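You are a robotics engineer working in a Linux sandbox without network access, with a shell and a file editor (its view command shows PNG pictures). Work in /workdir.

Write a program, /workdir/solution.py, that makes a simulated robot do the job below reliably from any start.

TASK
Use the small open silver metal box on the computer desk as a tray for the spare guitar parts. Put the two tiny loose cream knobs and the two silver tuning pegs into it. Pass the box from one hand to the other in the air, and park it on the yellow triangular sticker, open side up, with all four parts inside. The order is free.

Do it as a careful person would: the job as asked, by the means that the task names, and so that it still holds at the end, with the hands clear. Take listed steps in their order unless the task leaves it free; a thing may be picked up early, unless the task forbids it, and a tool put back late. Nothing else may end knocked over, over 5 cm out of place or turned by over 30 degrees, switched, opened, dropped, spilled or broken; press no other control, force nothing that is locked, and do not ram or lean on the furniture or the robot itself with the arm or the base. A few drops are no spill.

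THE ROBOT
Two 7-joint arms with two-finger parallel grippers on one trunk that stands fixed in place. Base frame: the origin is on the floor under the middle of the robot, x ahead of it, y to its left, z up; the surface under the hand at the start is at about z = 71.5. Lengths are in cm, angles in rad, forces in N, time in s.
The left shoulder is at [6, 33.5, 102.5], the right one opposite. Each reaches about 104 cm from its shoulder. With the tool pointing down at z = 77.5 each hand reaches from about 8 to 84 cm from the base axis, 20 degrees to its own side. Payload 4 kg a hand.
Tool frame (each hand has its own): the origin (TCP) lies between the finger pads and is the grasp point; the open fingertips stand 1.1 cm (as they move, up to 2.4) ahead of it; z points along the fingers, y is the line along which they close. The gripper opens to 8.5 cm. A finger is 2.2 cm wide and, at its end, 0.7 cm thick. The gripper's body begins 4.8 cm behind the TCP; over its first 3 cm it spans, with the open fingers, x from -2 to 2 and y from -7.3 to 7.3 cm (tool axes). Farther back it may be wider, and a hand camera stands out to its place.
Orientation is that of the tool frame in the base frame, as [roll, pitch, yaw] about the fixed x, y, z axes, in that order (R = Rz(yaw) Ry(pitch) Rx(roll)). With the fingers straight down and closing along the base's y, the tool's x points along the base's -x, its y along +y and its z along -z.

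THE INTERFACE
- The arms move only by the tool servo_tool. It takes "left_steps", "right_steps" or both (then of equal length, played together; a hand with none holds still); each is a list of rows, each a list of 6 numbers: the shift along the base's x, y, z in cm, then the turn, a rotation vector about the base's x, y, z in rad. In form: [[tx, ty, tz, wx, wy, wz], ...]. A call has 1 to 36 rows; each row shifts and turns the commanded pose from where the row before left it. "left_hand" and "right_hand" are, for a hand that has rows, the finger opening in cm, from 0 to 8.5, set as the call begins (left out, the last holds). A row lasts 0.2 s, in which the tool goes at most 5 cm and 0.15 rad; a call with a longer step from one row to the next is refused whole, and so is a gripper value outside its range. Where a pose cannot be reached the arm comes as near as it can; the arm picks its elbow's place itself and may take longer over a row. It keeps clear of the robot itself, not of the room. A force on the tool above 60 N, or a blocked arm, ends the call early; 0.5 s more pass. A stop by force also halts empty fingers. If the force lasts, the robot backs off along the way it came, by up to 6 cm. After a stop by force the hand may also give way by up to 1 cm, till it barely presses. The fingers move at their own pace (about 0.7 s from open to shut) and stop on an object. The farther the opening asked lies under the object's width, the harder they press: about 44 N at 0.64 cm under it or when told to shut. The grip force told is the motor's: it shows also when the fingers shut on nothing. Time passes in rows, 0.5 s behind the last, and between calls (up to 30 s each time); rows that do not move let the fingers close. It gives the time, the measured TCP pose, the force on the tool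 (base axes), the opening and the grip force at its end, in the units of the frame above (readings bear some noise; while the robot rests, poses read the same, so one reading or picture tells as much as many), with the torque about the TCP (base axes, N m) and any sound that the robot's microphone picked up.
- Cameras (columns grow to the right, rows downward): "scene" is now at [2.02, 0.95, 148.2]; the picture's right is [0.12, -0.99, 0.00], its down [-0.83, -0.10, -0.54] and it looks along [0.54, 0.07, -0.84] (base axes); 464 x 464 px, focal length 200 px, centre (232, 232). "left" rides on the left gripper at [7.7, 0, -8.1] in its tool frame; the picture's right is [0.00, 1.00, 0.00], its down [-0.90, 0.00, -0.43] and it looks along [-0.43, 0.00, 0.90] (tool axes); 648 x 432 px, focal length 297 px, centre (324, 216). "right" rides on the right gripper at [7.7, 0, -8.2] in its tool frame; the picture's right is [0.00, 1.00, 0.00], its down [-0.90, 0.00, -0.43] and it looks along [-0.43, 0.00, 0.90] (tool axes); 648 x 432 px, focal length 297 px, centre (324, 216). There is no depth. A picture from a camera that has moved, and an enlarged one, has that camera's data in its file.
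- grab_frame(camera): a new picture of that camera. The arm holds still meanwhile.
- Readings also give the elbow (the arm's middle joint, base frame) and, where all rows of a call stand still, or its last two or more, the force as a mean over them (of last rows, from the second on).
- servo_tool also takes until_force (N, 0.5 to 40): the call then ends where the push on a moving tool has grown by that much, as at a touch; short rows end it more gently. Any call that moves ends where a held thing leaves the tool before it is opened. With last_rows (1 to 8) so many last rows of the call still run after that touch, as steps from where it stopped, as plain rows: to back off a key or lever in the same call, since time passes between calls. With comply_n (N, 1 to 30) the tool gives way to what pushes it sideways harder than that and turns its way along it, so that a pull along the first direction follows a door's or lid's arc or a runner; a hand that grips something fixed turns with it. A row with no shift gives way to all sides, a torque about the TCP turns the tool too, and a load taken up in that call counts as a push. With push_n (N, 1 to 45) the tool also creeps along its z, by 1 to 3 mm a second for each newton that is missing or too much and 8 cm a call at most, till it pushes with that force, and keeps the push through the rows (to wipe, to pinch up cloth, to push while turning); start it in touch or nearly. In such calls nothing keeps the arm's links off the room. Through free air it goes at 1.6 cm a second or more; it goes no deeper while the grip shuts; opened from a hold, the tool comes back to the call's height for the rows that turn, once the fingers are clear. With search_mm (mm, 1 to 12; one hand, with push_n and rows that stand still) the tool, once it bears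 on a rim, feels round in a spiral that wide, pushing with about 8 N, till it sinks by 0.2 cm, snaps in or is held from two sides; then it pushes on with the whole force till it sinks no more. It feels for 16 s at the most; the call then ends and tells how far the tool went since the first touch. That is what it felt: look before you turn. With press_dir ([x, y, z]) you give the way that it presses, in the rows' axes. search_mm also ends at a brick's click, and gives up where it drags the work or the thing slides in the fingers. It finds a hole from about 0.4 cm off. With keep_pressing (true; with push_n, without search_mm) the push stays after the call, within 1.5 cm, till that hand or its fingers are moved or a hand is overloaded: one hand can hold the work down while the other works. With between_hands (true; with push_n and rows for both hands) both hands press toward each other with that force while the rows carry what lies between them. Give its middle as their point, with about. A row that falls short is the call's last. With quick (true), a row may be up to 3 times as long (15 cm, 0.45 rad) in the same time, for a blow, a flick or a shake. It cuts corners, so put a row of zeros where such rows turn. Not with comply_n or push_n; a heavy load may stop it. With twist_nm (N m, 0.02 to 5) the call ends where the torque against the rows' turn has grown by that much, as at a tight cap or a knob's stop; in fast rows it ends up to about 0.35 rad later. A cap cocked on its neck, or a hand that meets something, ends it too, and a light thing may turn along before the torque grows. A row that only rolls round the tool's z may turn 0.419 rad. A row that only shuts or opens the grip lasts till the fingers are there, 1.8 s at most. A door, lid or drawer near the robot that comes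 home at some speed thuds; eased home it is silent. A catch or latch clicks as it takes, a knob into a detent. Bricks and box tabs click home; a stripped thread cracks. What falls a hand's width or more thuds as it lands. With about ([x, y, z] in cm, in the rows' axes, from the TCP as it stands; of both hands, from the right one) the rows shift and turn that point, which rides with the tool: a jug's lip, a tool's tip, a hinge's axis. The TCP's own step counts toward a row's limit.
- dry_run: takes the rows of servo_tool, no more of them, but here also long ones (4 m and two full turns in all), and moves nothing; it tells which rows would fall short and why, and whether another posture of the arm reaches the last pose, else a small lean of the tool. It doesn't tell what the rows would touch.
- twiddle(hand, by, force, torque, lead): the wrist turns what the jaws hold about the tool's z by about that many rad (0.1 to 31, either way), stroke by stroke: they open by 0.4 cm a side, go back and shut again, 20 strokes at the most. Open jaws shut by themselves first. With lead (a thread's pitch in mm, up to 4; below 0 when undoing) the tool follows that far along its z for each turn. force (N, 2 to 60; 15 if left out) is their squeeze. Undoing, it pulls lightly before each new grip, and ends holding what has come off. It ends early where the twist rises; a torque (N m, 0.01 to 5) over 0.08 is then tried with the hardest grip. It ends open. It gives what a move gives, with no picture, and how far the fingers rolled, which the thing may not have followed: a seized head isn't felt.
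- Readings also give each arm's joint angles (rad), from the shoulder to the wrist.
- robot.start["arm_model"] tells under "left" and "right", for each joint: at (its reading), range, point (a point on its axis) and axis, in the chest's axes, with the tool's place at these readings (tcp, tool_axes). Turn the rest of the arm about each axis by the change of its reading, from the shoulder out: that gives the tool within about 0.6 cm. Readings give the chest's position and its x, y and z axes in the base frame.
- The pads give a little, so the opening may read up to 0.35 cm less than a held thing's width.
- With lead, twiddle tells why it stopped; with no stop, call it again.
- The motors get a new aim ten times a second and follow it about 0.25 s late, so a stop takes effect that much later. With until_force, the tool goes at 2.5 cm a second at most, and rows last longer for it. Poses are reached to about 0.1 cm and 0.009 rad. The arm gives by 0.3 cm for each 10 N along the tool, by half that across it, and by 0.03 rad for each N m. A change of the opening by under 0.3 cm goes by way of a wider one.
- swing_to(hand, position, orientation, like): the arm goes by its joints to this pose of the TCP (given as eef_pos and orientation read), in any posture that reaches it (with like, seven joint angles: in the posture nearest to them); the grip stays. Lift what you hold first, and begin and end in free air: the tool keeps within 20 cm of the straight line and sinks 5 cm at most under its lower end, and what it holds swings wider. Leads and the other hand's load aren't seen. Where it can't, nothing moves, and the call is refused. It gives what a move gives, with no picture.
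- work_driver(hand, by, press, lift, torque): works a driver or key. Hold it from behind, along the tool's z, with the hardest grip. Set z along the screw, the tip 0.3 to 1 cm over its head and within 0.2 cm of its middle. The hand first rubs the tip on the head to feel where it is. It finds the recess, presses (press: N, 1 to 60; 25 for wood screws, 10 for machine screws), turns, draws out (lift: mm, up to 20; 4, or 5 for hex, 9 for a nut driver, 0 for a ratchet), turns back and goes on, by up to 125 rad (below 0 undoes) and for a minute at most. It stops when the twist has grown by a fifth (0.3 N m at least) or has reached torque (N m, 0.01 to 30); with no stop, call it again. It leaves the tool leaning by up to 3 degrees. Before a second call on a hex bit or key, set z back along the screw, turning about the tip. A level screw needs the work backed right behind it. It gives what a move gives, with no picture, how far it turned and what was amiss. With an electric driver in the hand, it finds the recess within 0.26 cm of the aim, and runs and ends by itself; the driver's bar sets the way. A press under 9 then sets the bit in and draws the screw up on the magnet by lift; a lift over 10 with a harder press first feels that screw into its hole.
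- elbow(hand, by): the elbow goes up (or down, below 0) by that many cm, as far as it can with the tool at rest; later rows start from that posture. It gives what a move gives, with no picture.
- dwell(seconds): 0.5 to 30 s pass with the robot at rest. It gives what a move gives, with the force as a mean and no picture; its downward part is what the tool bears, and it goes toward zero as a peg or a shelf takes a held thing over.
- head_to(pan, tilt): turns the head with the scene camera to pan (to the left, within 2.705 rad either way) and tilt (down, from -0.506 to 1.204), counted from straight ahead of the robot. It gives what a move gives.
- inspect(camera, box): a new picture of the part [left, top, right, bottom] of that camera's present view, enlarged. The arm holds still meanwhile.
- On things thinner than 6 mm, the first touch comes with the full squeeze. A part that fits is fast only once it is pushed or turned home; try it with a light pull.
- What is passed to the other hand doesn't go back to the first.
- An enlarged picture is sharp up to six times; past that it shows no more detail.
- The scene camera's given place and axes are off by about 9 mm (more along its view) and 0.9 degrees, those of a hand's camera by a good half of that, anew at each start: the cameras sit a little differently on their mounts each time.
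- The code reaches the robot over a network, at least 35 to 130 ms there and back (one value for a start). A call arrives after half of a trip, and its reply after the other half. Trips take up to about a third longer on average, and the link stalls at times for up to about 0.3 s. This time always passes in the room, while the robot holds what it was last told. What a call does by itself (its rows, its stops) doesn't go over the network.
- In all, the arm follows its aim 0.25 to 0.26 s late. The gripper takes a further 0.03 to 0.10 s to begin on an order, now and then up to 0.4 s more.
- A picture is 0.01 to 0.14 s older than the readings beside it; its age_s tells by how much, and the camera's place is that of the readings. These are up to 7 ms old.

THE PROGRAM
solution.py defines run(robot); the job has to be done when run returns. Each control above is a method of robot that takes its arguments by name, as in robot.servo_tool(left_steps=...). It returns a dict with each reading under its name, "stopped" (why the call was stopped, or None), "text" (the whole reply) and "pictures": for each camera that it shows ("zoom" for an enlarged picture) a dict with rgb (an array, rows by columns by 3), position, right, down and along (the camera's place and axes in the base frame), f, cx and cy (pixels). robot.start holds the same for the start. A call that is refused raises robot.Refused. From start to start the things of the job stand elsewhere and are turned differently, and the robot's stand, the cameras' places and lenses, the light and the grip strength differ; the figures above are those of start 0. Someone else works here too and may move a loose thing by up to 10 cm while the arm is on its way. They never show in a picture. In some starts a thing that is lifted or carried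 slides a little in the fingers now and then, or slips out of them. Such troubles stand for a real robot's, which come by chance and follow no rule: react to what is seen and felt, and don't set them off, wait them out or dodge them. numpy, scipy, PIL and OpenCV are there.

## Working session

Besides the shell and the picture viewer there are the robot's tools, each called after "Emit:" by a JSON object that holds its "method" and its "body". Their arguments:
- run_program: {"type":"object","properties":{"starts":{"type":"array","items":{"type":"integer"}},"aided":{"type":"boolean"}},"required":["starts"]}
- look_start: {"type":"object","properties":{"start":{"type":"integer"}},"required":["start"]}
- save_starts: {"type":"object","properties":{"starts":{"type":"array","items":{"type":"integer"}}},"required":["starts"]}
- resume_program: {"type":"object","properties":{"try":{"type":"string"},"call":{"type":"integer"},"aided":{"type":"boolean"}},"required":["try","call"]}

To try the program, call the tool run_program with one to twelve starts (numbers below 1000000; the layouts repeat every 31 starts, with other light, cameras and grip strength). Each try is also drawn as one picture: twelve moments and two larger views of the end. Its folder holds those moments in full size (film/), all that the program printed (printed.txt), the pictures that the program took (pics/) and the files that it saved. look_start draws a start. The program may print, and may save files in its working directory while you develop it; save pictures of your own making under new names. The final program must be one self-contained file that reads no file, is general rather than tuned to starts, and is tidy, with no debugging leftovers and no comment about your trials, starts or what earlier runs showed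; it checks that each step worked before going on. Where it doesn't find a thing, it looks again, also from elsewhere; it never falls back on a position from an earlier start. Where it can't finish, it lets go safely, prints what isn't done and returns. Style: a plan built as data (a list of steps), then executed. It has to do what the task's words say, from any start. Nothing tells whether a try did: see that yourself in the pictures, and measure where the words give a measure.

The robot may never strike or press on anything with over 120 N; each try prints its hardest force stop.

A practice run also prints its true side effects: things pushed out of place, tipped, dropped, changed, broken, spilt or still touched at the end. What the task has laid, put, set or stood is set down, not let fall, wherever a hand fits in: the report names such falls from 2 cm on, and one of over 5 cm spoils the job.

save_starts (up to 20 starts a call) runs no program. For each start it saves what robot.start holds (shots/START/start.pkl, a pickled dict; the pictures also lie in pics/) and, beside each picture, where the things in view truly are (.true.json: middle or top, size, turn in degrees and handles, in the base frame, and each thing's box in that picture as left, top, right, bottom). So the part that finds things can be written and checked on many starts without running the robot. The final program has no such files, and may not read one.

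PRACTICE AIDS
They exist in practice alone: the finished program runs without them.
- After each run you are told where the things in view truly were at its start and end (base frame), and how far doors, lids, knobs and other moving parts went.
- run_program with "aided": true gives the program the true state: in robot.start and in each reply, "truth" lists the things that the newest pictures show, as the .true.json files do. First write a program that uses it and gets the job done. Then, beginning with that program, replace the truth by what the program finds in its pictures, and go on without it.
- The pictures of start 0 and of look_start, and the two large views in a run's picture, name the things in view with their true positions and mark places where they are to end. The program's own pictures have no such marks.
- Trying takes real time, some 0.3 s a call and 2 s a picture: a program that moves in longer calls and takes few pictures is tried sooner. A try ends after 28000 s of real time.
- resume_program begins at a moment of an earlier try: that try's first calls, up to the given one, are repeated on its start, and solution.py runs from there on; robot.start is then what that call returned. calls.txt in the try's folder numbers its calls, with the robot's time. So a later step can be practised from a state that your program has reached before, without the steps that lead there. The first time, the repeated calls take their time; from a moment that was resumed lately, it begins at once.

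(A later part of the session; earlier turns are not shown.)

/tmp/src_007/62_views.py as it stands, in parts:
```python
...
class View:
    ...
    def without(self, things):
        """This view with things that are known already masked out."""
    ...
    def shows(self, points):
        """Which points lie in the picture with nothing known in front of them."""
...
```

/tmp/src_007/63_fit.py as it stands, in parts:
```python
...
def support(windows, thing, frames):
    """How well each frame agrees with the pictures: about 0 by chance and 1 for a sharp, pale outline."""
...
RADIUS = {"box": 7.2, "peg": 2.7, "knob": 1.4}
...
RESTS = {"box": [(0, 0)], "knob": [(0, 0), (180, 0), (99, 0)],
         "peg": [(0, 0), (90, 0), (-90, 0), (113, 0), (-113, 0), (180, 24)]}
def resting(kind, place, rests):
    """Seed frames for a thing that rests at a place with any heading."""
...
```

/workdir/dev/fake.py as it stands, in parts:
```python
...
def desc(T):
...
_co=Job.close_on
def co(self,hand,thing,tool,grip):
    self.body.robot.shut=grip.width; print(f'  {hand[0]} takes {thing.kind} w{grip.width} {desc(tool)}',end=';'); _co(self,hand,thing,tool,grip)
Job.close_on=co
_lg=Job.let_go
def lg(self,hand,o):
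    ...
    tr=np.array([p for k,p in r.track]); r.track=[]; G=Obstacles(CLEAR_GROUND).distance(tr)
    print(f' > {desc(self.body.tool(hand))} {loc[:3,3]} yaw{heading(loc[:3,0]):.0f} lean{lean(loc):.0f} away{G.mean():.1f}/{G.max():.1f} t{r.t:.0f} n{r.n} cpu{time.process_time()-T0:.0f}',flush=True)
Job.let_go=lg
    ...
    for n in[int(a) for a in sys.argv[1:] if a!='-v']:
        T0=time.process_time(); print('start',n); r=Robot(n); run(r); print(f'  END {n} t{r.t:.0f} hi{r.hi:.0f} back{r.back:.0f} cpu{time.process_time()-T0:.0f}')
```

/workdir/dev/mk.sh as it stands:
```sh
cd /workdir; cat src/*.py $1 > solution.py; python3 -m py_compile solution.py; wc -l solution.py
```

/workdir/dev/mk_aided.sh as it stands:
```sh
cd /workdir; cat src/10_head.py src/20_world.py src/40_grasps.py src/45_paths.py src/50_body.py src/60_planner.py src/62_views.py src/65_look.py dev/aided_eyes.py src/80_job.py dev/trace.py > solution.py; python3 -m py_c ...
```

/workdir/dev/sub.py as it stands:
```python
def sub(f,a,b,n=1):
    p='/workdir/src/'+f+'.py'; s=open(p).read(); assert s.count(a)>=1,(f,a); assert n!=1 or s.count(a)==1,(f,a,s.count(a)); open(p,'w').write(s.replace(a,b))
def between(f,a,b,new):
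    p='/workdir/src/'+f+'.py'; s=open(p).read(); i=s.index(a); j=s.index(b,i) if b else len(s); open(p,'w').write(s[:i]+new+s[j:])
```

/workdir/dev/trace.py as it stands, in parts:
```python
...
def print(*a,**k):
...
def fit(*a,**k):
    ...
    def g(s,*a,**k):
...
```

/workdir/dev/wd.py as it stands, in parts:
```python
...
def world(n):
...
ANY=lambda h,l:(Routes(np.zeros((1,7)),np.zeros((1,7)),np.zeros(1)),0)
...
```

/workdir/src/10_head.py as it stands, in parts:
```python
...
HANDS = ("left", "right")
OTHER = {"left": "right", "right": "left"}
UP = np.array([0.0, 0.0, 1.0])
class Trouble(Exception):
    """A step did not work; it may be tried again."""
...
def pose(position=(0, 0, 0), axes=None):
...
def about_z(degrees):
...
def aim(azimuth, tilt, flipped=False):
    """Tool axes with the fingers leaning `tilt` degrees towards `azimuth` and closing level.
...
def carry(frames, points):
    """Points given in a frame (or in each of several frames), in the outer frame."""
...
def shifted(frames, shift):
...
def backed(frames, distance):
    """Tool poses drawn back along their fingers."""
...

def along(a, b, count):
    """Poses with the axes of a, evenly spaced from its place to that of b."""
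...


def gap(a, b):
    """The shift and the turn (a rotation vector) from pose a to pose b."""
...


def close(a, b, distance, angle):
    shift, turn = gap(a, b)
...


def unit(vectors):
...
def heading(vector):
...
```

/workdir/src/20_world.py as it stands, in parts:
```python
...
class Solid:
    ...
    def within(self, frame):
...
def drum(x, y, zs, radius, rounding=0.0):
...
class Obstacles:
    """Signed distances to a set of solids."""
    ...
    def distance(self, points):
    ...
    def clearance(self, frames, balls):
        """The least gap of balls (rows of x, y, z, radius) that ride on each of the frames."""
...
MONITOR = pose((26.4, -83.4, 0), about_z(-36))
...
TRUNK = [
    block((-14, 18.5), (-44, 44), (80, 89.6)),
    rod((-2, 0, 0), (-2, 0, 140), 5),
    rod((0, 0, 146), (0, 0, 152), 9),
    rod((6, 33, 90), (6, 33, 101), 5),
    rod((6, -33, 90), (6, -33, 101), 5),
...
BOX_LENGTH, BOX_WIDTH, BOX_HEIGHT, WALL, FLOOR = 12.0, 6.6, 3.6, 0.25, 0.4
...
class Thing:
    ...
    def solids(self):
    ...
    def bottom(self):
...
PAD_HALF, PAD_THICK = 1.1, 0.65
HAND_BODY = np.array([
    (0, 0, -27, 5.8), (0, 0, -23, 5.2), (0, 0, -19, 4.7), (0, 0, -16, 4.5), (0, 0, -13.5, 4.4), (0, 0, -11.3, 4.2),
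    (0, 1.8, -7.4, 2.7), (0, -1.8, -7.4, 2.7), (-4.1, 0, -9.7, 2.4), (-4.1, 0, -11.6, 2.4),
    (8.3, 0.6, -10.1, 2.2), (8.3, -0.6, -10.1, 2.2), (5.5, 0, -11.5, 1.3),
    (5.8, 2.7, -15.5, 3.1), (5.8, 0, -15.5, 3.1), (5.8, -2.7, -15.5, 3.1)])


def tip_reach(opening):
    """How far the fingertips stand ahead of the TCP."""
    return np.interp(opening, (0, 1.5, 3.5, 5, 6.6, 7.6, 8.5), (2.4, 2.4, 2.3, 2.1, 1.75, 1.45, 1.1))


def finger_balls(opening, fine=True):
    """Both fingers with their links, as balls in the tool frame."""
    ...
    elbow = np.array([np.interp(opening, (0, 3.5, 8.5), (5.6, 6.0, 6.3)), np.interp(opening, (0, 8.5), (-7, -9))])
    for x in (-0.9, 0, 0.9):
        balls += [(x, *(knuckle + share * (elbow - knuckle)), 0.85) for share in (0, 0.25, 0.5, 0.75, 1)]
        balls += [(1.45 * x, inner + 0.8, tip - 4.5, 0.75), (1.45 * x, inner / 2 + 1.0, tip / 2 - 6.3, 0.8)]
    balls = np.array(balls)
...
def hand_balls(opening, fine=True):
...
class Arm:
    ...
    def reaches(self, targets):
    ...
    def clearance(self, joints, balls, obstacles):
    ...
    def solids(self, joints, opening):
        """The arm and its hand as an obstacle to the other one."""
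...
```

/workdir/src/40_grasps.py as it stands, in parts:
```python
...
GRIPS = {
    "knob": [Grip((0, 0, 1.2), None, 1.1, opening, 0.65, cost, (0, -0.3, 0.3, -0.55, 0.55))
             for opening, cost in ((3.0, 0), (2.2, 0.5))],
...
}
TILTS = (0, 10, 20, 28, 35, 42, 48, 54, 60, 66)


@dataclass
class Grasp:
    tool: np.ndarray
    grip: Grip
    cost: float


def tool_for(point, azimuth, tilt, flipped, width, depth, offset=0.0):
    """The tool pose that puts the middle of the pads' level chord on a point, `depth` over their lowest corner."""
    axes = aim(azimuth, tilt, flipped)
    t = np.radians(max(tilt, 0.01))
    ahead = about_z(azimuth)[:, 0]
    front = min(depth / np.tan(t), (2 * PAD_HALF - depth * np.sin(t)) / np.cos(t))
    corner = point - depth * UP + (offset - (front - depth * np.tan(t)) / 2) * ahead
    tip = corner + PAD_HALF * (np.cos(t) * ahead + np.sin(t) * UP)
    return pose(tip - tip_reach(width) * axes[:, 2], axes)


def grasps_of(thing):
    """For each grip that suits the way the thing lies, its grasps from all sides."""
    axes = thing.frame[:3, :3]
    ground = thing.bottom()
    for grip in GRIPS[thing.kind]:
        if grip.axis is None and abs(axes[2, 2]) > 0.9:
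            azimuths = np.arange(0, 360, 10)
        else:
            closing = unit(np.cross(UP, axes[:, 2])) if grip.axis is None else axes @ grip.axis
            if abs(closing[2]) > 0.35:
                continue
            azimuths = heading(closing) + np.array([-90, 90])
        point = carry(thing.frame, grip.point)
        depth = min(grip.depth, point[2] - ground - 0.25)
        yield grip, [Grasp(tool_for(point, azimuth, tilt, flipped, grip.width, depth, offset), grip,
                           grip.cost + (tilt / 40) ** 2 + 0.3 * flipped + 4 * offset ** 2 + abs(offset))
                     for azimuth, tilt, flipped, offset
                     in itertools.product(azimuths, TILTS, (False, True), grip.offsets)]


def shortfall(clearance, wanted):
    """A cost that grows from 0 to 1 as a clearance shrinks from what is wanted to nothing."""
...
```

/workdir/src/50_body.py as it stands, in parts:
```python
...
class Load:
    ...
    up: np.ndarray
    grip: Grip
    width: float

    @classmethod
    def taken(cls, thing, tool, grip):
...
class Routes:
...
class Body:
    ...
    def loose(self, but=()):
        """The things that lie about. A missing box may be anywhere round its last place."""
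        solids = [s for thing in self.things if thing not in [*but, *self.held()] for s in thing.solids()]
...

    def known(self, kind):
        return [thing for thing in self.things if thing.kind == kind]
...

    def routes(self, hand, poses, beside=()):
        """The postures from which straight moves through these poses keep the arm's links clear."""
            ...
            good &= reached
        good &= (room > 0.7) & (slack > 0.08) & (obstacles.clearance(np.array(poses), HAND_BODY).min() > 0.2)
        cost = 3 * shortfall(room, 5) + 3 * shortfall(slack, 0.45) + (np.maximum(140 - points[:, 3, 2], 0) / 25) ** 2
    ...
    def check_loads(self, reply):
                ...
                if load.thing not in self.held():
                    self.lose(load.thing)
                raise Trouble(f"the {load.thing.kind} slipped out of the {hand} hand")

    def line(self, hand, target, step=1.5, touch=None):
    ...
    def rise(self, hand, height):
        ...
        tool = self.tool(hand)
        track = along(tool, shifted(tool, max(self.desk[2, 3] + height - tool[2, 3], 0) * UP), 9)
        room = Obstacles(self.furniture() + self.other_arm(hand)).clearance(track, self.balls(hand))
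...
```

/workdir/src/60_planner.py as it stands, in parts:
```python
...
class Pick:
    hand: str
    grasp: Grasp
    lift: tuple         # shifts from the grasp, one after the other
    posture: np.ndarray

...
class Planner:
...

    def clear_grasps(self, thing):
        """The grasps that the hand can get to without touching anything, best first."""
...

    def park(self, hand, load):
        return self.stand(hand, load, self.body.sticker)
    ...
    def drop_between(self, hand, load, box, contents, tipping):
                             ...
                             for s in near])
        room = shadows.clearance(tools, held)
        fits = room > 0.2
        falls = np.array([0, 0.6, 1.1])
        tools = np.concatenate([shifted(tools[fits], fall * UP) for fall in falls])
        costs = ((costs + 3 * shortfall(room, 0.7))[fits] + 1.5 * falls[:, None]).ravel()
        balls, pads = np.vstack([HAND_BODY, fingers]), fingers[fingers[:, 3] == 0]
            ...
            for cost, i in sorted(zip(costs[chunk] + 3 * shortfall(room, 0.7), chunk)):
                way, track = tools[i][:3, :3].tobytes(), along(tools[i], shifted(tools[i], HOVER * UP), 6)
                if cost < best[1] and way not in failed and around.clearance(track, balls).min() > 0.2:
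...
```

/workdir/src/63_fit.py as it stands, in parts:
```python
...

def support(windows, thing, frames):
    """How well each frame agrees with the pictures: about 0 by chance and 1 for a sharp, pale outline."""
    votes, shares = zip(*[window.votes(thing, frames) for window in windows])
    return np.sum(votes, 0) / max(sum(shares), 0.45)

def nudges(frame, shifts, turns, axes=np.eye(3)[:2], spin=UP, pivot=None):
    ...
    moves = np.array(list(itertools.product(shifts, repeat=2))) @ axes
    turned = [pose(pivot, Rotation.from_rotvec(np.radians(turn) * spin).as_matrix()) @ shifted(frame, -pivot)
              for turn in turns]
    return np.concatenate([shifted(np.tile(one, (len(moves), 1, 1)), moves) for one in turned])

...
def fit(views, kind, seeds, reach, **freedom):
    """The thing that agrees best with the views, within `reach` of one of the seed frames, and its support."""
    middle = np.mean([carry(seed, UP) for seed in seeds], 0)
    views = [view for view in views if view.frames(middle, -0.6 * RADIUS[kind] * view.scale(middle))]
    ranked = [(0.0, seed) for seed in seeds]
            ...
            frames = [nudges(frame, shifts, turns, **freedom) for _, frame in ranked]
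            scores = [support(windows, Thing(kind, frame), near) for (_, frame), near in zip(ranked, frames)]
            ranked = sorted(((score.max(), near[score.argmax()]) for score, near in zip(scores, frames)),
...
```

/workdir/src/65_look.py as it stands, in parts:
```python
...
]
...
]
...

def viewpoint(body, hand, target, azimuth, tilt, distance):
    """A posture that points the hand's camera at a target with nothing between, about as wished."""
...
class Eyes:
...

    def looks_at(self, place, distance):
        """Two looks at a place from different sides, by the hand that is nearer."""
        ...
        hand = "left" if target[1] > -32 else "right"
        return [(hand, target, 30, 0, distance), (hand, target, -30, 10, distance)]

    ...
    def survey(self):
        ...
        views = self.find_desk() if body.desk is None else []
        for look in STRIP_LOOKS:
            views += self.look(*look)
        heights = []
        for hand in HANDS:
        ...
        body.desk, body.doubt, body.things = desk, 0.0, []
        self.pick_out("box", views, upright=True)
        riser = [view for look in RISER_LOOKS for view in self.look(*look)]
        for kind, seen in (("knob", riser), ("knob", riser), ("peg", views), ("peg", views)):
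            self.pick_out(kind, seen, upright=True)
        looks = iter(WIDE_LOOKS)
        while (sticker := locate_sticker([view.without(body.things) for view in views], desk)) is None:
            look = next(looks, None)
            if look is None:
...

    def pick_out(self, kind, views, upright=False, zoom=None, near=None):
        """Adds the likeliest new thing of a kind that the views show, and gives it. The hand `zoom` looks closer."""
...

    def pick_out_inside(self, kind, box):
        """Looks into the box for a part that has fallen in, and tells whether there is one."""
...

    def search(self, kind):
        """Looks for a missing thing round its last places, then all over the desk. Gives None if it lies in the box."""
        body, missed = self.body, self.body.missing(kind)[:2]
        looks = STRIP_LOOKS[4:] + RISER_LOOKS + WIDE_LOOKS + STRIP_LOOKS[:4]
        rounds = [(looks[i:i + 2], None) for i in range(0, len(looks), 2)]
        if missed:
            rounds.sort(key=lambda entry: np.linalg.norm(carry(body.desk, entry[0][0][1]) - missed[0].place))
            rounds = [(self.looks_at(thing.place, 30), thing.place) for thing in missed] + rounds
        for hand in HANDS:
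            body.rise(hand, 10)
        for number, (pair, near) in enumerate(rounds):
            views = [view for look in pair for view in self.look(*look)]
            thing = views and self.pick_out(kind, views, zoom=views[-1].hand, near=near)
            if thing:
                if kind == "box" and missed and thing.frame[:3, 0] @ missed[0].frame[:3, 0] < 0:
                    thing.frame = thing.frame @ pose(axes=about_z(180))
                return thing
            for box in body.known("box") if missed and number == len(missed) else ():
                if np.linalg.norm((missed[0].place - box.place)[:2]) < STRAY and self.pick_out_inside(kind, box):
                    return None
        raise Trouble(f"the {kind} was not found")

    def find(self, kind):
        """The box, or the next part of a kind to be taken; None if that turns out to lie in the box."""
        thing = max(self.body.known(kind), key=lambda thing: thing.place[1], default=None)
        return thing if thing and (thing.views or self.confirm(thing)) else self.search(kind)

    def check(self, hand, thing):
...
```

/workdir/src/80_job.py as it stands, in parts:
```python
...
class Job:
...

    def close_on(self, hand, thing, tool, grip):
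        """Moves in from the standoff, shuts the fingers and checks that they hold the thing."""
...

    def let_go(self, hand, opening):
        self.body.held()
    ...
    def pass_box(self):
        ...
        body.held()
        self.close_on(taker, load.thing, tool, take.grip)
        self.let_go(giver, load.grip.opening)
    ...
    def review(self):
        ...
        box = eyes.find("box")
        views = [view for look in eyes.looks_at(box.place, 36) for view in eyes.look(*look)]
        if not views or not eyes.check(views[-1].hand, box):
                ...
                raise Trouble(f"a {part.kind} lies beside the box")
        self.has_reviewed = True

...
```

```bash
cd /workdir/dev && cat > p1.py <<'E'
from sub import *
# poses
between('10_head','def along(a, b, count):','def gap(a, b):','')
sub('10_head','def close(a, b, distance, angle):','''def along(poses, count):
    """Evenly spaced poses on each of the straight moves through some poses."""
    shares, track = np.linspace(0, 1, count)[:, None], []
    for a, b in zip(poses, poses[1:]):
        shift, turn = gap(a, b)
        track.append(shifted(np.tile(a, (count, 1, 1)), shares * shift))
        track[-1][:, :3, :3] = Rotation.from_rotvec(shares * turn).as_matrix() @ a[:3, :3]
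    return np.concatenate(track)


def turned(frame, pivot, axis, degrees):
    return pose(pivot, Rotation.from_rotvec(np.radians(degrees) * axis).as_matrix()) @ shifted(frame, -pivot)


def close(a, b, distance, angle):''')
sub('63_fit','''    turned = [pose(pivot, Rotation.from_rotvec(np.radians(turn) * spin).as_matrix()) @ shifted(frame, -pivot)
              for turn in turns]
    return np.concatenate([shifted(np.tile(one, (len(moves), 1, 1)), moves) for one in turned])''',
'''    return np.concatenate([shifted(np.tile(turned(frame, pivot, spin, turn), (len(moves), 1, 1)), moves)
                           for turn in turns])''')
sub('50_body','track = along(tool, shifted(tool, max(self.desk[2, 3] + height - tool[2, 3], 0) * UP), 9)','track = along([tool, shifted(tool, max(self.desk[2, 3] + height - tool[2, 3], 0) * UP)], 9)')
sub('60_planner','along(tools[i], shifted(tools[i], HOVER * UP), 6)','along([tools[i], shifted(tools[i], HOVER * UP)], 6)')
# hand
between('20_world','HAND_BODY = np.array([','def tip_reach','''HAND_BODY = np.array([
    (0, 0, -27, 5.8), (0, 0, -23, 5.2), (0, 0, -19, 4.7), (0, 0, -16, 4.5), (0, 0, -13.5, 4.4), (0, 0, -11.3, 4.2),
    (0, 1.8, -7.4, 2.7), (0, -1.8, -7.4, 2.7),
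    (-4.8, 1.2, -8.9, 0.8), (-4.8, -1.2, -8.9, 0.8), (-4.8, 1.2, -12, 0.8), (-4.8, -1.2, -12, 0.8),
    (8.3, 0.6, -10.1, 2.2), (8.3, -0.6, -10.1, 2.2), (5.5, 0, -11.5, 1.3),
    (5.8, 2.7, -15.5, 3.1), (5.8, 0, -15.5, 3.1), (5.8, -2.7, -15.5, 3.1)])


''')
sub('20_world','for x in (-0.9, 0, 0.9):','for x in (-0.6, 0.6):')
sub('20_world','balls += [(1.45 * x, inner + 0.8, tip - 4.5, 0.75), (1.45 * x, inner / 2 + 1.0, tip / 2 - 6.3, 0.8)]','balls += [(1.9 * x, inner + 0.8, tip - 4.5, 0.75), (1.9 * x, inner / 2 + 1.0, tip / 2 - 6.3, 0.8)]')
# grasps
between('40_grasps','TILTS = ','def shortfall','''TILTS = (0, 10, 20, 28, 35, 42, 48, 54, 60, 66)
SCOOP_TILTS = (54, 60, 64, 68, 71, 74, 76)


@dataclass
class Grasp:
    tool: np.ndarray
    grip: Grip
    cost: float


def tool_at(corner, azimuth, tilt, flipped, width):
    """The tool pose that puts the pads' lowest corner on a point."""
    axes = aim(azimuth, tilt, flipped)
    return pose(corner + axes @ (PAD_HALF if flipped else -PAD_HALF, 0, -tip_reach(width)), axes)


def chord_middle(depth, tilt):
    """How far the middle of the pads' level chord, `depth` over their lowest corner, lies ahead of that corner."""
    t = np.radians(max(tilt, 0.01))
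    return (min(depth / np.tan(t), (2 * PAD_HALF - depth * np.sin(t)) / np.cos(t)) - depth * np.tan(t)) / 2


def grasps_of(thing, scooping=False):
    """For each grip that suits the way the thing lies, its grasps from all sides.

    Scooping grasps reach far under things: they hold with the very fingertips, nearly level, with the camera on top.
    """
    axes, ground = thing.frame[:3, :3], thing.bottom()
    for grip in GRIPS[thing.kind]:
        if grip.axis is None and abs(axes[2, 2]) > 0.9:
            azimuths = np.arange(0, 360, 5 if scooping else 10)
        else:
            closing = unit(np.cross(UP, axes[:, 2])) if grip.axis is None else axes @ grip.axis
            if abs(closing[2]) > 0.35:
                continue
            azimuths = heading(closing) + np.array([-90, 90])
        point = carry(thing.frame, grip.point)
        depth = min(grip.depth + 0.1 * scooping, point[2] - ground - 0.25)
        if scooping:
            holds = [(tilt, True, beyond, 2 - 3 * beyond) for tilt in SCOOP_TILTS for beyond in (0.05, 0.25, 0.5)]
        else:
            holds = [(tilt, flipped, offset - chord_middle(depth, tilt), 0.3 * flipped + 4 * offset ** 2 + abs(offset))
                     for tilt, flipped, offset in itertools.product(TILTS, (False, True), grip.offsets)]
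        aheads = [about_z(azimuth)[:, 0] for azimuth in azimuths]
        yield grip, [Grasp(tool_at(point - depth * UP + beyond * ahead, azimuth, tilt, flipped, grip.width), grip,
                           grip.cost + (tilt / 40) ** 2 + cost)
                     for azimuth, ahead in zip(azimuths, aheads) for tilt, flipped, beyond, cost in holds]


''')
# body
sub('50_body','def routes(self, hand, poses, beside=()):','def routes(self, hand, poses, beside=(), margin=0.7):')
sub('50_body','good &= (room > 0.7) & (slack > 0.08) & (obstacles.clearance(np.array(poses), HAND_BODY).min() > 0.2)','good &= (room > margin) & (slack > 0.08) & (obstacles.clearance(np.array(poses), HAND_BODY).min() > margin - 0.5)')
sub('50_body','''                    self.lose(load.thing)
''','''                    self.lose(load.thing)
                self.fingers(hand, load.width)
''')
# planner
sub('60_planner','''    grasp: Grasp
    lift: tuple         # shifts from the grasp, one after the other
''','''    grip: Grip
    way_in: np.ndarray      # poses from the standoff to the grasp
    way_out: np.ndarray
''')
between('60_planner','    def clear_grasps(self, thing):','    def park(self','''    def clear_grasps(self, thing, scooping):
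        """The grasps at which the hand touches nothing, best first. Unless it scoops, it can come straight in."""
        body = self.body
        furniture, itself = Obstacles(body.furniture() + TRUNK), Obstacles(thing.solids())
        neighbours = body.loose(but=[thing])
        if thing.kind == "box":
            neighbours += [s for part in body.stowed(thing) for s in part.solids()]
        graze = 0.25 if thing.kind == "knob" else -0.1
        found = []
        for grip, grasps in grasps_of(thing, scooping):
            tools, costs = np.array([g.tool for g in grasps]), np.array([g.cost for g in grasps])
            kept = np.flatnonzero(np.any([arm.reaches(tools) for arm in body.arms.values()], 0))
            wide, shut = hand_balls(grip.opening), finger_balls(grip.width)
            upper, pads = wide[wide[:, 3] > 0], wide[wide[:, 3] == 0]
            checks = [(furniture, upper, (0,), 0.0, 0.8, 6)] if scooping else [
                (furniture, upper, (0, 3, 5.5, STANDOFF), 0.5, 2.0, 3), (furniture, pads, (3, 5.5, STANDOFF), 0.5, 1.5, 1)]
            checks += [(furniture, pads, (0,), 0.1, 0.2, 1), (itself, wide, (0, 1.5), 0.15, 0.4, 1),
                       (itself, finger_balls(grip.width + 0.5), (0,), 0.1, 0.2, 1)]
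            if neighbours:
                checks += [(Obstacles(neighbours), wide, (0, 1, 2.5, 5), -graze, 0.8, 2),
                           (Obstacles(neighbours), shut, (0,), -graze, 0.6, 2)]
            for obstacles, balls, backs, least, wanted, weight in checks:
                room = np.min([obstacles.clearance(backed(tools[kept], back), balls) for back in backs], 0)
                costs[kept] += weight * shortfall(room, wanted)
                kept = kept[room > least]
            found += [Grasp(tools[i], grip, costs[i]) for i in kept]
        return sorted(found, key=lambda grasp: grasp.cost)[:80 if scooping else None]

    def straight_ways(self, hand, thing, grasp):
        """The way in along the fingers, and a way out: straight up where there is room, else from under things."""
        obstacles = Obstacles(self.body.furniture() + TRUNK + self.body.loose(but=[thing]))
        balls = np.vstack([hand_balls(grasp.grip.width), Load.taken(thing, grasp.tool, grasp.grip).balls()])
        back, side = -grasp.tool[:3, 2], grasp.tool[:3, 1]
        level = unit(back * (1, 1, 0))
        options = [(UP, end) for end in (4.5 * UP, 3.5 * UP + 2 * level, 2.5 * UP + 3.5 * level, 6 * back, 9 * back)]
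        options += [(back, 9 * back)] + [(0.6 * UP, 0.6 * UP + slide, 3 * UP + slide)
                                         for slide in (6 * level, 6 * side, -6 * side, 10 * level, 9 * side, -9 * side)]
        best, highest = None, -np.inf
        for number, shifts in enumerate(options):
            if 2.7 - 0.05 * number < highest:
                break
            poses = [shifted(grasp.tool, shift) for shift in shifts]
            room = obstacles.clearance(along(poses, 6), balls)
            merit = min(room[-1], 2) + min(room.min(), 0.7) - 0.05 * number
            if room[-1] > 1 and room.min() > -0.25 and merit > highest:
                best, highest = poses if number else poses[1:], merit
        return best and ([backed(grasp.tool, distance) for distance in (STANDOFF, STANDOFF / 2, 0)], best)

    def scooping_ways(self, hand, thing, grasp):
        """A way in on which the fingers tip up as they go under something, and the same way out."""
        obstacles = Obstacles(self.body.furniture() + TRUNK + self.body.loose(but=[thing]))
        level = unit(-grasp.tool[:3, 2] * (1, 1, 0))
        side = np.cross(level, UP)
        near = shifted(grasp.tool, 1.5 * level + 0.2 * UP)
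        tips = carry(near, (0, 0, tip_reach(grasp.grip.width)))
        tracks = np.array([along([near, shifted(turned(near, tips, side, turn), back * level + aside * side + up * UP)], 5)
                           for back, aside, up, turn
                           in itertools.product((2, 4, 6), (-1.5, 0, 1.5), (0.4, 1.2), (0, 6, 12, 18))])
        hand_room, wrist_room = (obstacles.clearance(tracks.reshape(-1, 4, 4), balls).reshape(-1, 5) for balls in (
            hand_balls(grasp.grip.opening, fine=False), np.array([(0, 0, -self.body.arms[hand].wrist, 6.5)])))
        best = np.argmax(3 * np.minimum(hand_room[:, 1:].min(1), 0.4) + np.minimum(hand_room[:, -1], 1.5)
                         + 0.5 * np.minimum(wrist_room.min(1), 2))
        if hand_room[best].min() < 0 or hand_room[best, -1] < 0.6:
            return None
        return [*tracks[best, ::-2], grasp.tool], list(tracks[best, ::2])

    def pick(self, thing, hands, sequel, scooping):
        """The best pick for which `sequel(hand, load)` finds routes that go on from it, or None."""
        body, best, lowest, extras = self.body, None, np.inf, {}
        find_ways, margin = (self.scooping_ways, 0.2) if scooping else (self.straight_ways, 0.7)
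        for grasp in self.clear_grasps(thing, scooping):
            if grasp.cost + 1.0 > lowest:
                break
            load = Load.taken(thing, grasp.tool, grasp.grip)
            attitude = grasp.tool[2, :3] if grasp.grip.axis is None else load.frame[:3].ravel()
            for hand in hands:
                alike = (hand, grasp.grip.width, *np.round(attitude, 1))
                if grasp.cost + extras.get(alike, 0) + 0.5 > lowest or extras.get(alike) == np.inf:
                    continue
                ways = body.arms[hand].reaches(grasp.tool) and find_ways(hand, thing, grasp)
                routes = body.routes(hand, ways[0] + ways[1][-1:], margin=margin) if ways else ()
                if not len(routes):
                    continue
                then, cost = sequel(hand, load)[:2]
                extras[alike] = cost + (then.cost.min() if len(then) else 0)
                if len(then):
                    cost += grasp.cost + (routes.cost + 0.4 * then.costs_from(routes.last).min(1)).min()
                    if cost < lowest:
                        lowest = cost
                        best = Pick(hand, grasp.grip, *map(np.array, ways), routes.best(body.joints(hand), then))
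        return best

''')
sub('60_planner','''        room = shadows.clearance(tools, held)
        fits = room > 0.2''','''        room = shadows.clearance(tools, held)
        fits = room > 0.3''')
sub('60_planner','(costs + 3 * shortfall(room, 0.7))[fits]','(costs + 6 * shortfall(room, 0.9))[fits]')
# job
between('80_job','    def close_on(self','    def let_go(','''    def close_on(self, hand, thing, way, grip):
        """Feels its way from a standoff to a grasp, shuts the fingers and checks that they hold the thing."""
        body = self.body
        passed = sum(1 for _ in itertools.takewhile(lambda tool: body.feel(hand, tool, 0.5, touch=5) < 0.45, way[1:]))
        blocked = passed < len(way) - 1
        if not blocked:
            body.fingers(hand, 0)
        width = body.opening(hand)
        if blocked or not grip.width - 0.4 < width < grip.width + 0.7:
            if thing not in body.held():
                body.lose(thing)
            body.fingers(hand, grip.opening)
            for tool in way[passed::-1]:
                body.line(hand, tool)
            raise Trouble(f"the {hand} hand " + ("was blocked" if blocked else f"shut to {width:.2f} cm")
                          + f" at the {thing.kind}")
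        body.loads[hand] = Load.taken(thing, way[-1], grip)
        body.loads[hand].width = width

    def take(self, thing, *options):
        """Picks a thing up for the first option (hands, sequel) that can be done, after a close look. Tells the hand."""
        body = self.body
        for _ in range(4):
            picks = (self.planner.pick(thing, *option, scooping) for scooping in (False, True) for option in options)
            pick = next(filter(None, picks), None)
            if pick is None:
                body.lose(thing)
                raise Trouble(f"no way to take the {thing.kind}")
            hand, grip, before = pick.hand, pick.grip, thing.frame
            body.rest(OTHER[hand])
            body.fingers(hand, min(grip.opening, body.opening(hand)))
            body.travel(hand, pick.posture)
            body.fingers(hand, grip.opening)
            if self.eyes.check(hand, thing) is False:
                raise Trouble(f"the {thing.kind} is no longer where it was seen")
            if grip.axis is None:
                change = pose(carry(thing.frame, grip.point) - carry(before, grip.point))
            else:
                change = thing.frame @ np.linalg.inv(before)
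            if close(pick.way_in[-1], change @ pick.way_in[-1], 0.5, 0.1):
                self.close_on(hand, thing, change @ pick.way_in, grip)
                for near in body.things:
                    if np.linalg.norm(near.place - thing.place) < 5:
                        near.views = []
                for tool in change @ pick.way_out:
                    body.line(hand, tool, step=0.8)
                return hand
        raise Trouble(f"the {thing.kind} does not stay in place")

''')
sub('80_job','self.close_on(taker, load.thing, tool, take.grip)','self.close_on(taker, load.thing, [backed(tool, back) for back in (STANDOFF, STANDOFF / 2, 0)], take.grip)')
E
python3 p1.py && cd .. && sh dev/mk.sh dev/trace.py && cd dev && cat > t52.py <<'E'
exec(open('wd.py').read())
j,b,p=world(int(sys.argv[1])); print(b.desk[:3,3]); K=b.known('knob'); b.things.remove(K[1]); k=K[0]
O=Obstacles(b.furniture())
for y in(6.6,8.2,10,12,14,17,19,22):
  row=[]
  for x in(0,1,2,3,4,5,6):
    k.frame=pose(carry(b.desk@MONITOR,(x,y,9.9)))
    if O.distance(k.place+.9*UP)<.6: row.append(' '*17); continue
    t0=time.process_time(); s='-'
    for sc in(False,True):
        pk=p.pick(k,['right'],ANY,sc)
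        if pk:
            T=pk.way_in[-1]; s=('S' if sc else 'n')+desc(T)[2:-1]+f"{O.clearance(T,hand_balls(pk.grip.opening)[hand_balls(2)[:,3]>0]):4.1f}"; break
    row.append(f'{s:13}{time.process_time()-t0:2.0f}s|')
  print(f'{y:4}',''.join(row),flush=True)
E
export OMP_NUM_THREADS=1; python3 - <<'E'
import json,glob
for s in range(31):
    try:
        m=[t for t in json.load(open(f'/workdir/shots/{s}/pics/000_scene.true.json'))['things'] if t['name']=='wireless microphone'][0]['centre']; print(s,(round(m[0]-8.2),round(m[1]+40.4)),end='; ')
    except Exception as e: pass
E
(timeout 500 python3 t52.py 0 > /tmp/o1.txt 2>&1 &); timeout 500 python3 t52.py 11 > /tmp/o2.txt 2>&1; sleep 20; cat /tmp/o1.txt /tmp/o2.txt
```

```text
2154 solution.py
0 (40, 40); 1 (40, 40); 2 (40, 40); 3 (35, 40); 4 (60, 40); 5 (40, 40); 6 (35, 40); 7 (40, 40); 8 (35, 45); 9 (35, 45); 10 (30, 40); 11 (35, 40); 12 (40, 40); 13 (40, 40); 14 (40, 40); 15 (40, 40); 16 (50, 50); 17 (40, 40); 18 (40, 40); 19 (40, 40); 20 (35, 45); 21 (35, 40); 22 (40, 40); 23 (30, 40); 24 (40, 40); 25 (35, 40); 26 (35, 40); 27 (35, 45); 28 (35, 40); 29 (40, 40); 30 (40, 40); [40.  40.  71.5]
 6.6 n -50 t48 0.6 2s|S -20 t74 0.610s|S -65 t74 0.1 9s|S -65 t76 0.0 7s|S -20 t76 0.2 6s|S -20 t76 0.0 4s|-             4s|
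 8.2 n -40 t48 0.8 3s|S -65 t74 0.4 7s|S -65 t74 0.1 9s|S -60 t76 0.210s|S -60 t76 0.0 5s|-             4s|-             2s|
  10 n -40 t42 0.7 2s|S -65 t74 0.6 8s|S -65 t74 0.1 7s|S -60 t76 0.2 7s|S -15 t76 0.0 3s|-             3s|-             3s|
  12 n -40 t42 0.7 2s|S -60 t74 0.510s|S -65 t76 0.2 9s|S -60 t76 0.2 7s|-             3s|                                  
  14 n -40 t42 0.7 2s|n -40 t54 0.6 2s|S -60 t74 0.210s|S -55 t74 0.2 7s|-             2s|                                  
  17 n -30 t42 0.6 2s|S -50 t68 0.4 8s|S -50 t74 0.4 9s|S -50 t74 0.2 8s|-             2s|                                  
  19 n -40 t48 0.7 2s|n -40 t54 0.6 2s|S -45 t74 0.4 8s|-             7s|-             3s|                                  
  22 n -30 t54 1.0 2s|n -30 t54 0.5 2s|S -40 t71 0.511s|S -45 t76 0.2 6s|S -40 t74 0.1 2s|-             2s|-             2s|
[35.  40.  71.5]
 6.6 n -50 t48 0.6 3s|S -70 t74 0.4 9s|S -65 t76 0.2 8s|S -65 t76 0.0 7s|S -20 t76 0.2 6s|-             4s|-             3s|
 8.2 n -40 t48 0.8 3s|S -65 t74 0.4 7s|S -65 t76 0.2 7s|S -60 t76 0.2 8s|S -60 t76 0.0 5s|-             4s|-             3s|
  10 n -40 t42 0.7 2s|S -65 t74 0.6 7s|S -65 t74 0.1 8s|S -60 t76 0.2 9s|S -15 t76 0.1 3s|-             3s|-             2s|
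  12 n -40 t42 0.7 2s|S -60 t74 0.511s|S -65 t76 0.2 9s|S -60 t76 0.2 8s|-             4s|                                  
  14 n -40 t42 0.7 3s|n -40 t54 0.6 3s|S -60 t74 0.2 9s|S -55 t74 0.2 6s|-             3s|                                  
  17 n -30 t42 0.6 2s|S -50 t68 0.4 8s|S -50 t74 0.4 7s|S -50 t74 0.2 7s|-             2s|                                  
  19 n -40 t48 0.7 2s|n -40 t54 0.6 3s|S -45 t74 0.4 9s|-             5s|-             3s|                                  
  22 n -30 t54 1.0 2s|n -30 t54 0.5 2s|S -40 t71 0.5 8s|S -45 t76 0.2 7s|S -40 t74 0.1 3s|-             3s|-             3s|
```

```bash
cd /workdir/dev && cat > p2.py <<'E'
from sub import *
sub('63_fit','''def support(windows, thing, frames):
    """How well each frame agrees with the pictures: about 0 by chance and 1 for a sharp, pale outline."""
    votes, shares = zip(*[window.votes(thing, frames) for window in windows])
    return np.sum(votes, 0) / max(sum(shares), 0.45)''','''def support(windows, thing, frames, enough):
    """How well each frame agrees with the pictures: about 0 by chance and 1 for a sharp, pale outline.

    It is less where the shares of the outline that show add up to less than `enough`.
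    """
    votes, shares = zip(*[window.votes(thing, frames) for window in windows])
    return np.sum(votes, 0) / max(sum(shares), enough)''')
sub('63_fit','''    middle = np.mean([carry(seed, UP) for seed in seeds], 0)
''','''    middle, enough = np.mean([carry(seed, UP) for seed in seeds], 0), 0.45 * min(len(views), 2)
''')
sub('63_fit','support(windows, Thing(kind, frame), near)','support(windows, Thing(kind, frame), near, enough)')
between('65_look','FOUND = ','def viewpoint','''
# The support from the pictures that a thing needs ...
SURE = {"box": 0.8, "knob": 0.9, "peg": 0.48}       # to be taken as found where it was not expected
LIKELY = {"box": 0.6, "knob": 0.62, "peg": 0.33}    # to be worth a closer look
KEPT = {"box": 0.45, "knob": 0.42, "peg": 0.27}     # to count as still there
SEEN_INSIDE = 0.3                                   # against the box's metal
SEEN_HELD = 0.8                                     # as the box in a hand


''')
between('65_look','        self.pick_out("box", views, upright=True)','        looks = iter(WIDE_LOOKS)','''        riser = [view for look in RISER_LOOKS for view in self.look(*look)]
        for kind, seen in (("box", views), ("knob", riser), ("knob", riser), ("peg", views), ("peg", views)):
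            score, thing = self.pick_out(kind, seen, RESTS[kind][:1], lambda spot: kind == "knob" or spot[2] < desk[2, 3] + 0.5)
            if score > LIKELY[kind]:
                body.things.append(thing)
''')
between('65_look','    def pick_out(self, kind','    def pick_out_inside','''    def pick_out(self, kind, views, rests, wanted, zoom=False):
        """The support for the likeliest new thing at a wanted spot in the views, and that thing.

        With `zoom` the camera of the last view, which must still be in its place, looks closer at each spot.
        """
        body, found = self.body, [(0, None)]
        views = [view.without(body.things) for view in views]
        for spot in list(filter(wanted, pale_spots(views, body.desk, kind)))[:5] if views else ():
            seen = list(views)
            if zoom and kind != "box" and views[-1].shows(np.array([spot + UP]))[0]:
                seen.append(self.snap(views[-1].hand, spot + UP, 4).without(body.things))
            thing, score = fit(seen, kind, resting(kind, spot, rests), 2.0 if kind == "box" else 1.0)
            thing.views = seen
            doubts = sum(np.linalg.norm(thing.place - missed.place) < 1 for missed in body.missing(kind))
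            found.append((score * 0.93 ** doubts, thing))
            if found[-1][0] > SURE[kind]:
                break
        return max(found, key=lambda entry: entry[0])

    def pick_out_near(self, kind, views, place, reach):
        """The same for a thing that lies anyhow within reach of a place. A likely one is looked at from nearer."""
        def around(centre, radius):
            return lambda spot: np.linalg.norm((spot - centre)[:2]) < radius

        score, thing = self.pick_out(kind, views, RESTS[kind], around(place, reach), zoom=True)
        if LIKELY[kind] < score < SURE[kind]:
            nearer = self.look_from(self.looks_at(thing.place, 26 if kind == "box" else 20, spread=50))
            if len(nearer) == 2:
                return self.pick_out(kind, nearer, RESTS[kind], around(thing.place, RADIUS[kind] + 1), zoom=True)
        return score, thing

''')
between('65_look','    def search(self, kind):','    def find(self, kind):','''    def search(self, kind):
        """Looks for a missing thing round its last places, then all over the desk. Gives None if it lies in the box."""
        body, missed = self.body, self.body.missing(kind)[:2]
        looks = STRIP_LOOKS[4:] + RISER_LOOKS + WIDE_LOOKS + STRIP_LOOKS[:4]
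        rounds = [(looks[i:i + 2], carry(body.desk, looks[i][1]), np.inf) for i in range(0, len(looks), 2)]
        if missed:
            rounds.sort(key=lambda entry: np.linalg.norm(entry[1] - missed[0].place))
            rounds = [(self.looks_at(thing.place, 30), thing.place, STRAY + 2) for thing in missed] + rounds
        for hand in HANDS:
            body.rise(hand, 10)
        found = []
        for number, (pair, place, reach) in enumerate(rounds):
            found.append(self.pick_out_near(kind, self.look_from(pair), place, reach))
            if found[-1][0] > SURE[kind]:
                break
            for box in body.known("box") if missed and number == len(missed) - 1 else ():
                if np.linalg.norm((missed[0].place - box.place)[:2]) < STRAY and self.pick_out_inside(kind, box):
                    return None
        score, thing = max(found, key=lambda entry: entry[0])
        if score < LIKELY[kind]:
            raise Trouble(f"the {kind} was not found")
        if kind == "box" and missed and thing.frame[:3, 0] @ missed[0].frame[:3, 0] < 0:
            thing.frame = thing.frame @ pose(axes=about_z(180))
        body.things.append(thing)
        return thing

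''')
sub('65_look','''    def looks_at(self, place, distance):''','''    def look_from(self, looks):
        return [view for look in looks for view in self.look(*look)]

    def looks_at(self, place, distance, spread=30):''')
sub('65_look','return [(hand, target, 30, 0, distance), (hand, target, -30, 10, distance)]','return [(hand, target, spread, 0, distance), (hand, target, -spread, 10, distance)]')
sub('65_look','''        for look in STRIP_LOOKS:
            views += self.look(*look)
''','''        views += self.look_from(STRIP_LOOKS)
''')
sub('65_look','riser = [view for look in RISER_LOOKS for view in self.look(*look)]','riser = self.look_from(RISER_LOOKS)')
between('80_job','        views = [view for look in eyes.looks_at(box.place, 36)','        self.has_reviewed = True','''        views = eyes.look_from(eyes.looks_at(box.place, 36))
        if not views or not eyes.check(views[-1].hand, box):
            raise Trouble("the box was not seen where it was parked")
        for kind in {part.kind for part in body.contents if not part.views}:
            score, stray = eyes.pick_out_near(kind, views, box.place, STRAY + 2)
            if score > SURE[kind]:
                body.contents.remove(next(part for part in body.contents if part.kind == kind and not part.views))
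                body.things.append(stray)
                raise Trouble(f"a {kind} lies beside the box")
''')
E
python3 p2.py; grep -n 'FOUND' ../src/*; sed -i "s/^_wrap('pick_out',.*/_wrap('pick_out',lambda s,r,F,kind,*a:f'{kind} {r[0]:.2f} '+(f'{_L(r[1].place)} {_err(r[1],1)}' if r[1] else ''))/" trace.py; grep -n "pick_out" trace.py
```

```text
48:_wrap('pick_out',lambda s,r,F,kind,*a:f'{kind} {r[0]:.2f} '+(f'{_L(r[1].place)} {_err(r[1],1)}' if r[1] else ''))
49:_wrap('pick_out_inside',lambda s,r,F,kind,*a:f'{kind} {r}')
```

```bash
cd /workdir/dev && cat > p3.py <<'E'
from sub import *
sub('65_look','With `zoom` the camera of the last view, which must still be in its place, looks closer at each spot.','With `zoom` the camera of the last view also takes an enlarged picture of each spot.')
between('50_body','        """The things that lie about.','    def known(','''        """The things that lie about. A missing box may be anywhere round its last place, or on the whole desk."""
        solids = [s for thing in self.things if thing not in [*but, *self.held()] for s in thing.solids()]
        if not self.known("box"):
            heights = self.desk[2, 3] + np.array([0, BOX_HEIGHT])
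            solids += ([drum(*box.place[:2], heights, STRAY + BOX_LENGTH / 2) for box in self.missing("box")[:1]]
                       or [shifted_top(self.desk)])
        return solids

'''.replace('shifted_top(self.desk)','DESK_TOP.within(shifted(self.desk, BOX_HEIGHT * UP))'))
s=open('fake.py').read()
s=s.replace("away{G.mean():.1f}/{G.max():.1f}","risk{risk(tr)}")
s=s.replace("_lg=Job.let_go","""def risk(tr):
    P=np.vstack([np.linspace(a,b,int(np.linalg.norm(b-a))+2)[:-1] for a,b in zip(tr,tr[1:])]); N=np.random.default_rng(0).normal(size=(200,2))
    h=np.maximum(P[:,2]-ground(P)[:,2],0); Q=P[:,None,:2]+N*(.5+.35*h)[:,None,None]; x,y=Q[...,0],Q[...,1]
    off=((x<0)|(y>0)).mean(); kb=((x>17.3)&(y>-56.3)&(y<-10.5)).mean(); RISK.append((off*len(P),kb*len(P),len(P)))
    return f' off{off:.2f} kb{kb:.2f} h{h.mean():.1f} len{len(P)}'
RISK=[]
_lg=Job.let_go""")
s=s.replace("print(f'  END {n}","print('  risk cm',np.sum(RISK,0)); RISK.clear(); print(f'  END {n}")
s=s.replace("def co(self,hand,thing,tool,grip):\n    self.body.robot.shut=grip.width; print(f'  {hand[0]} takes {thing.kind} w{grip.width} {desc(tool)}',end=';'); _co(self,hand,thing,tool,grip)","def co(self,hand,thing,way,grip):\n    self.body.robot.shut=grip.width; print(f'  {hand[0]} takes {thing.kind} w{grip.width} {desc(way[-1])}',end=';'); _co(self,hand,thing,way,grip)")
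open('fake.py','w').write(s)
E
python3 p3.py; export OMP_NUM_THREADS=1; (timeout 560 python3 fake.py 0 4 8 10 > /tmp/o1.txt 2>&1 &); timeout 560 python3 fake.py 3 16 20 7 > /tmp/o2.txt 2>&1; sleep 15; cat /tmp/o1.txt /tmp/o2.txt | grep -v 'takes box\|survey' | cut -c1-150
```

```text
start 0
 > az  59 t28  [ 7.6 -4.9 -1. ] yaw59 lean0 risk off0.04 kb0.00 h3.3 len26 t129 n45 cpu25
  r takes knob w1.1 az -70 t48 ; > az  59 t40  [3.9 0.  0.5] yaw70 lean8 risk off0.02 kb0.36 h4.8 len99 t174 n70 cpu34
  r takes knob w1.1 az -40 t35 ; > az  59 t35  [ 1.5 -0.   0.5] yaw40 lean0 risk off0.00 kb0.25 h4.3 len101 t220 n99 cpu46
  l takes peg w0.6 az   0 t 0 ; > az  91 t 0  [-3.3  0.   0.5] yaw-98 lean0 risk off0.01 kb0.00 h5.4 len24 t256 n115 cpu52
  l takes peg w0.6 az  40 t42 ; > az  74 t40  [-0.9  0.5  0.5] yaw90 lean2 risk off0.20 kb0.00 h4.2 len70 t294 n139 cpu65
  risk cm [ 17.9  61.  330. ]
  END 0 t321 hi116 back26 cpu66
start 4
 > az  48 t28  [ 8.8 -4.5 -1. ] yaw-132 lean0 risk off0.00 kb0.02 h4.2 len31 t145 n63 cpu17
  r takes knob w1.1 az -30 t28 ; > az   6 t28  [17.2 15.9 -1. ] yaw168 lean0 risk off0.00 kb0.39 h12.1 len92 t191 n87 cpu30
  l takes knob w1.1 az   0 t20 ; > az  48 t20  [-3.9 -0.   0.5] yaw-144 lean0 risk off0.04 kb0.00 h4.7 len36 t229 n106 cpu47
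  r takes knob w1.1 az -50 t48F; > az  48 t48F [-1.5  0.   1.1] yaw-130 lean0 risk off0.00 kb0.40 h9.3 len104 t287 n132 cpu54
  l takes peg w0.6 az   0 t 0 ; > az-147 t 0  [3.3 0.  0.5] yaw-72 lean0 risk off0.00 kb0.00 h5.6 len22 t322 n149 cpu61
  l takes peg w0.6 az  10 t48 ; > az -42 t48  [0.6 0.  0.5] yaw-64 lean0 risk off0.14 kb0.00 h4.6 len79 t363 n174 cpu72
  risk cm [ 15.7  78.3 394. ]
  END 4 t380 hi120 back26 cpu72
start 8
 > az-121 t10  [13.6 -6.8 -1. ] yaw-121 lean0 risk off0.00 kb0.00 h4.0 len13 t118 n47 cpu12
  l takes knob w1.1 az -70 t48 ; > az  59 t40  [-3.9 -0.   0.5] yaw-110 lean8 risk off0.00 kb0.42 h3.9 len102 t177 n80 cpu21
  r takes knob w1.1 az -40 t35 ; > az  59 t35  [-1.5  0.   0.5] yaw-140 lean0 risk off0.00 kb0.35 h4.2 len106 t239 n111 cpu32
  l takes peg w0.6 az   0 t 0 ; > az-101 t 0  [ 3.3 -0.   0.5] yaw82 lean0 risk off0.00 kb0.00 h4.6 len26 t270 n126 cpu37
  l takes peg w0.6 az  20 t28 ; > az 134 t28  [ 0.6 -0.   0.5] yaw-87 lean0 risk off0.06 kb0.00 h3.9 len84 t315 n152 cpu51
  risk cm [ 10.7  80.1 378. ]
  END 8 t334 hi114 back23 cpu51
start 10
 > az-119 t20  [13.6 -6.8 -1. ] yaw-119 lean0 risk off0.00 kb0.00 h4.3 len19 t119 n44 cpu30
  r takes knob w1.1 az -70 t48 ; > az  61 t40  [-3.9 -0.   0.5] yaw-110 lean8 risk off0.00 kb0.28 h4.1 len96 t167 n70 cpu38
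  r takes knob w1.1 az -40 t28 ; > az  61 t28  [-1.5 -0.   0.5] yaw-140 lean0 risk off0.00 kb0.24 h4.0 len97 t212 n97 cpu49
  l takes peg w0.6 az   0 t 0 ; > az-111 t 0  [ 3.3 -0.   0.5] yaw-89 lean0 risk off0.01 kb0.00 h4.9 len18 t246 n112 cpu65
start 3
 > az  64 t20  [ 4.1 -5.6 -1. ] yaw64 lean0 risk off0.01 kb0.00 h3.1 len21 t117 n44 cpu45
  r takes knob w1.1 az -70 t48 ; > az  64 t40  [3.9 0.  0.5] yaw70 lean8 risk off0.02 kb0.26 h4.3 len99 t167 n72 cpu55
  r takes knob w1.1 az -40 t28 ; > az  64 t28  [1.5 0.  0.5] yaw40 lean0 risk off0.00 kb0.25 h4.1 len96 t212 n99 cpu66
  l takes peg w0.6 az -70 t20 ; > az 154 t20  [-3.3 -0.   0.5] yaw-91 lean0 risk off0.04 kb0.00 h4.0 len37 t257 n118 cpu74
  l takes peg w0.6 az  10 t20 ; > az 169 t15  [-0.9 -0.1  0.7] yaw91 lean5 risk off0.11 kb0.00 h4.1 len72 t293 n141 cpu85
  risk cm [ 11.6  50.2 327. ]
  END 3 t312 hi115 back26 cpu86
start 16
 > az-124 t20  [  5.5 -10.7  -1. ] yaw56 lean0 risk off0.00 kb0.00 h3.3 len18 t134 n51 cpu13
  r takes knob w1.1 az -60 t42 ; > az  56 t40  [3.9 0.  0.5] yaw60 lean2 risk off0.00 kb0.48 h7.5 len101 t181 n76 cpu21
  r takes knob w1.1 az -40 t35 ; > az  56 t35  [1.5 0.  0.5] yaw40 lean0 risk off0.00 kb0.29 h6.3 len126 t240 n110 cpu28
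  l takes peg w0.6 az   0 t 0 ; > az  97 t 0  [-3.3  0.   0.5] yaw-98 lean0 risk off0.01 kb0.00 h5.2 len25 t280 n128 cpu33
  l takes peg w0.6 az  30 t42 ; > az -49 t42  [-0.6  0.   0.5] yaw88 lean0 risk off0.35 kb0.00 h4.1 len87 t320 n153 cpu48
  risk cm [ 31.1  85.5 378. ]
  END 16 t350 hi128 back26 cpu49
start 20
 > az-118 t10  [ 8.6 -6.5 -1. ] yaw62 lean0 risk off0.00 kb0.00 h3.4 len17 t123 n53 cpu9
  r takes knob w1.1 az -70 t48 ; > az  62 t40  [3.9 0.  0.5] yaw70 lean8 risk off0.01 kb0.34 h5.4 len103 t167 n77 cpu16
  r takes knob w1.1 az -40 t35 ; > az  62 t35  [1.5 0.  0.5] yaw40 lean0 risk off0.00 kb0.24 h4.9 len99 t218 n106 cpu25
  l takes peg w0.6 az   0 t 0 ; > az-143 t 0  [-3.3 -0.   0.5] yaw103 lean0 risk off0.00 kb0.01 h5.4 len20 t264 n124 cpu30
  l takes peg w0.6 az-160 t28 ; > az 152 t28  [-0.9  0.   0.5] yaw-78 lean0 risk off0.00 kb0.09 h5.1 len71 t298 n145 cpu42
  risk cm [  6.1  65.7 352. ]
  END 20 t326 hi116 back26 cpu42
start 7
 > az-126 t20  [13.6 -6.8 -1. ] yaw-126 lean0 risk off0.00 kb0.00 h4.5 len17 t119 n47 cpu19
  r takes knob w1.1 az -70 t48 ; > az  54 t40  [-3.9 -0.   0.5] yaw-110 lean8 risk off0.00 kb0.27 h4.4 len96 t175 n75 cpu29
  r takes knob w1.1 az -40 t35 ; > az  54 t35  [-1.5  0.   0.5] yaw-140 lean0 risk off0.00 kb0.23 h4.3 len98 t219 n101 cpu37
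  l takes peg w0.6 az   0 t 0 ; > az  42 t 0  [3.3 0.  0.5] yaw-76 lean0 risk off0.00 kb0.01 h5.2 len26 t263 n118 cpu44
  l takes peg w0.6 az  10 t28 ; > az-171 t40  [ 0.8 -0.1  0.9] yaw97 lean12 risk off0.16 kb0.02 h4.5 len74 t301 n142 cpu64
  risk cm [ 12.   50.2 337. ]
  END 7 t316 hi117 back26 cpu66
```

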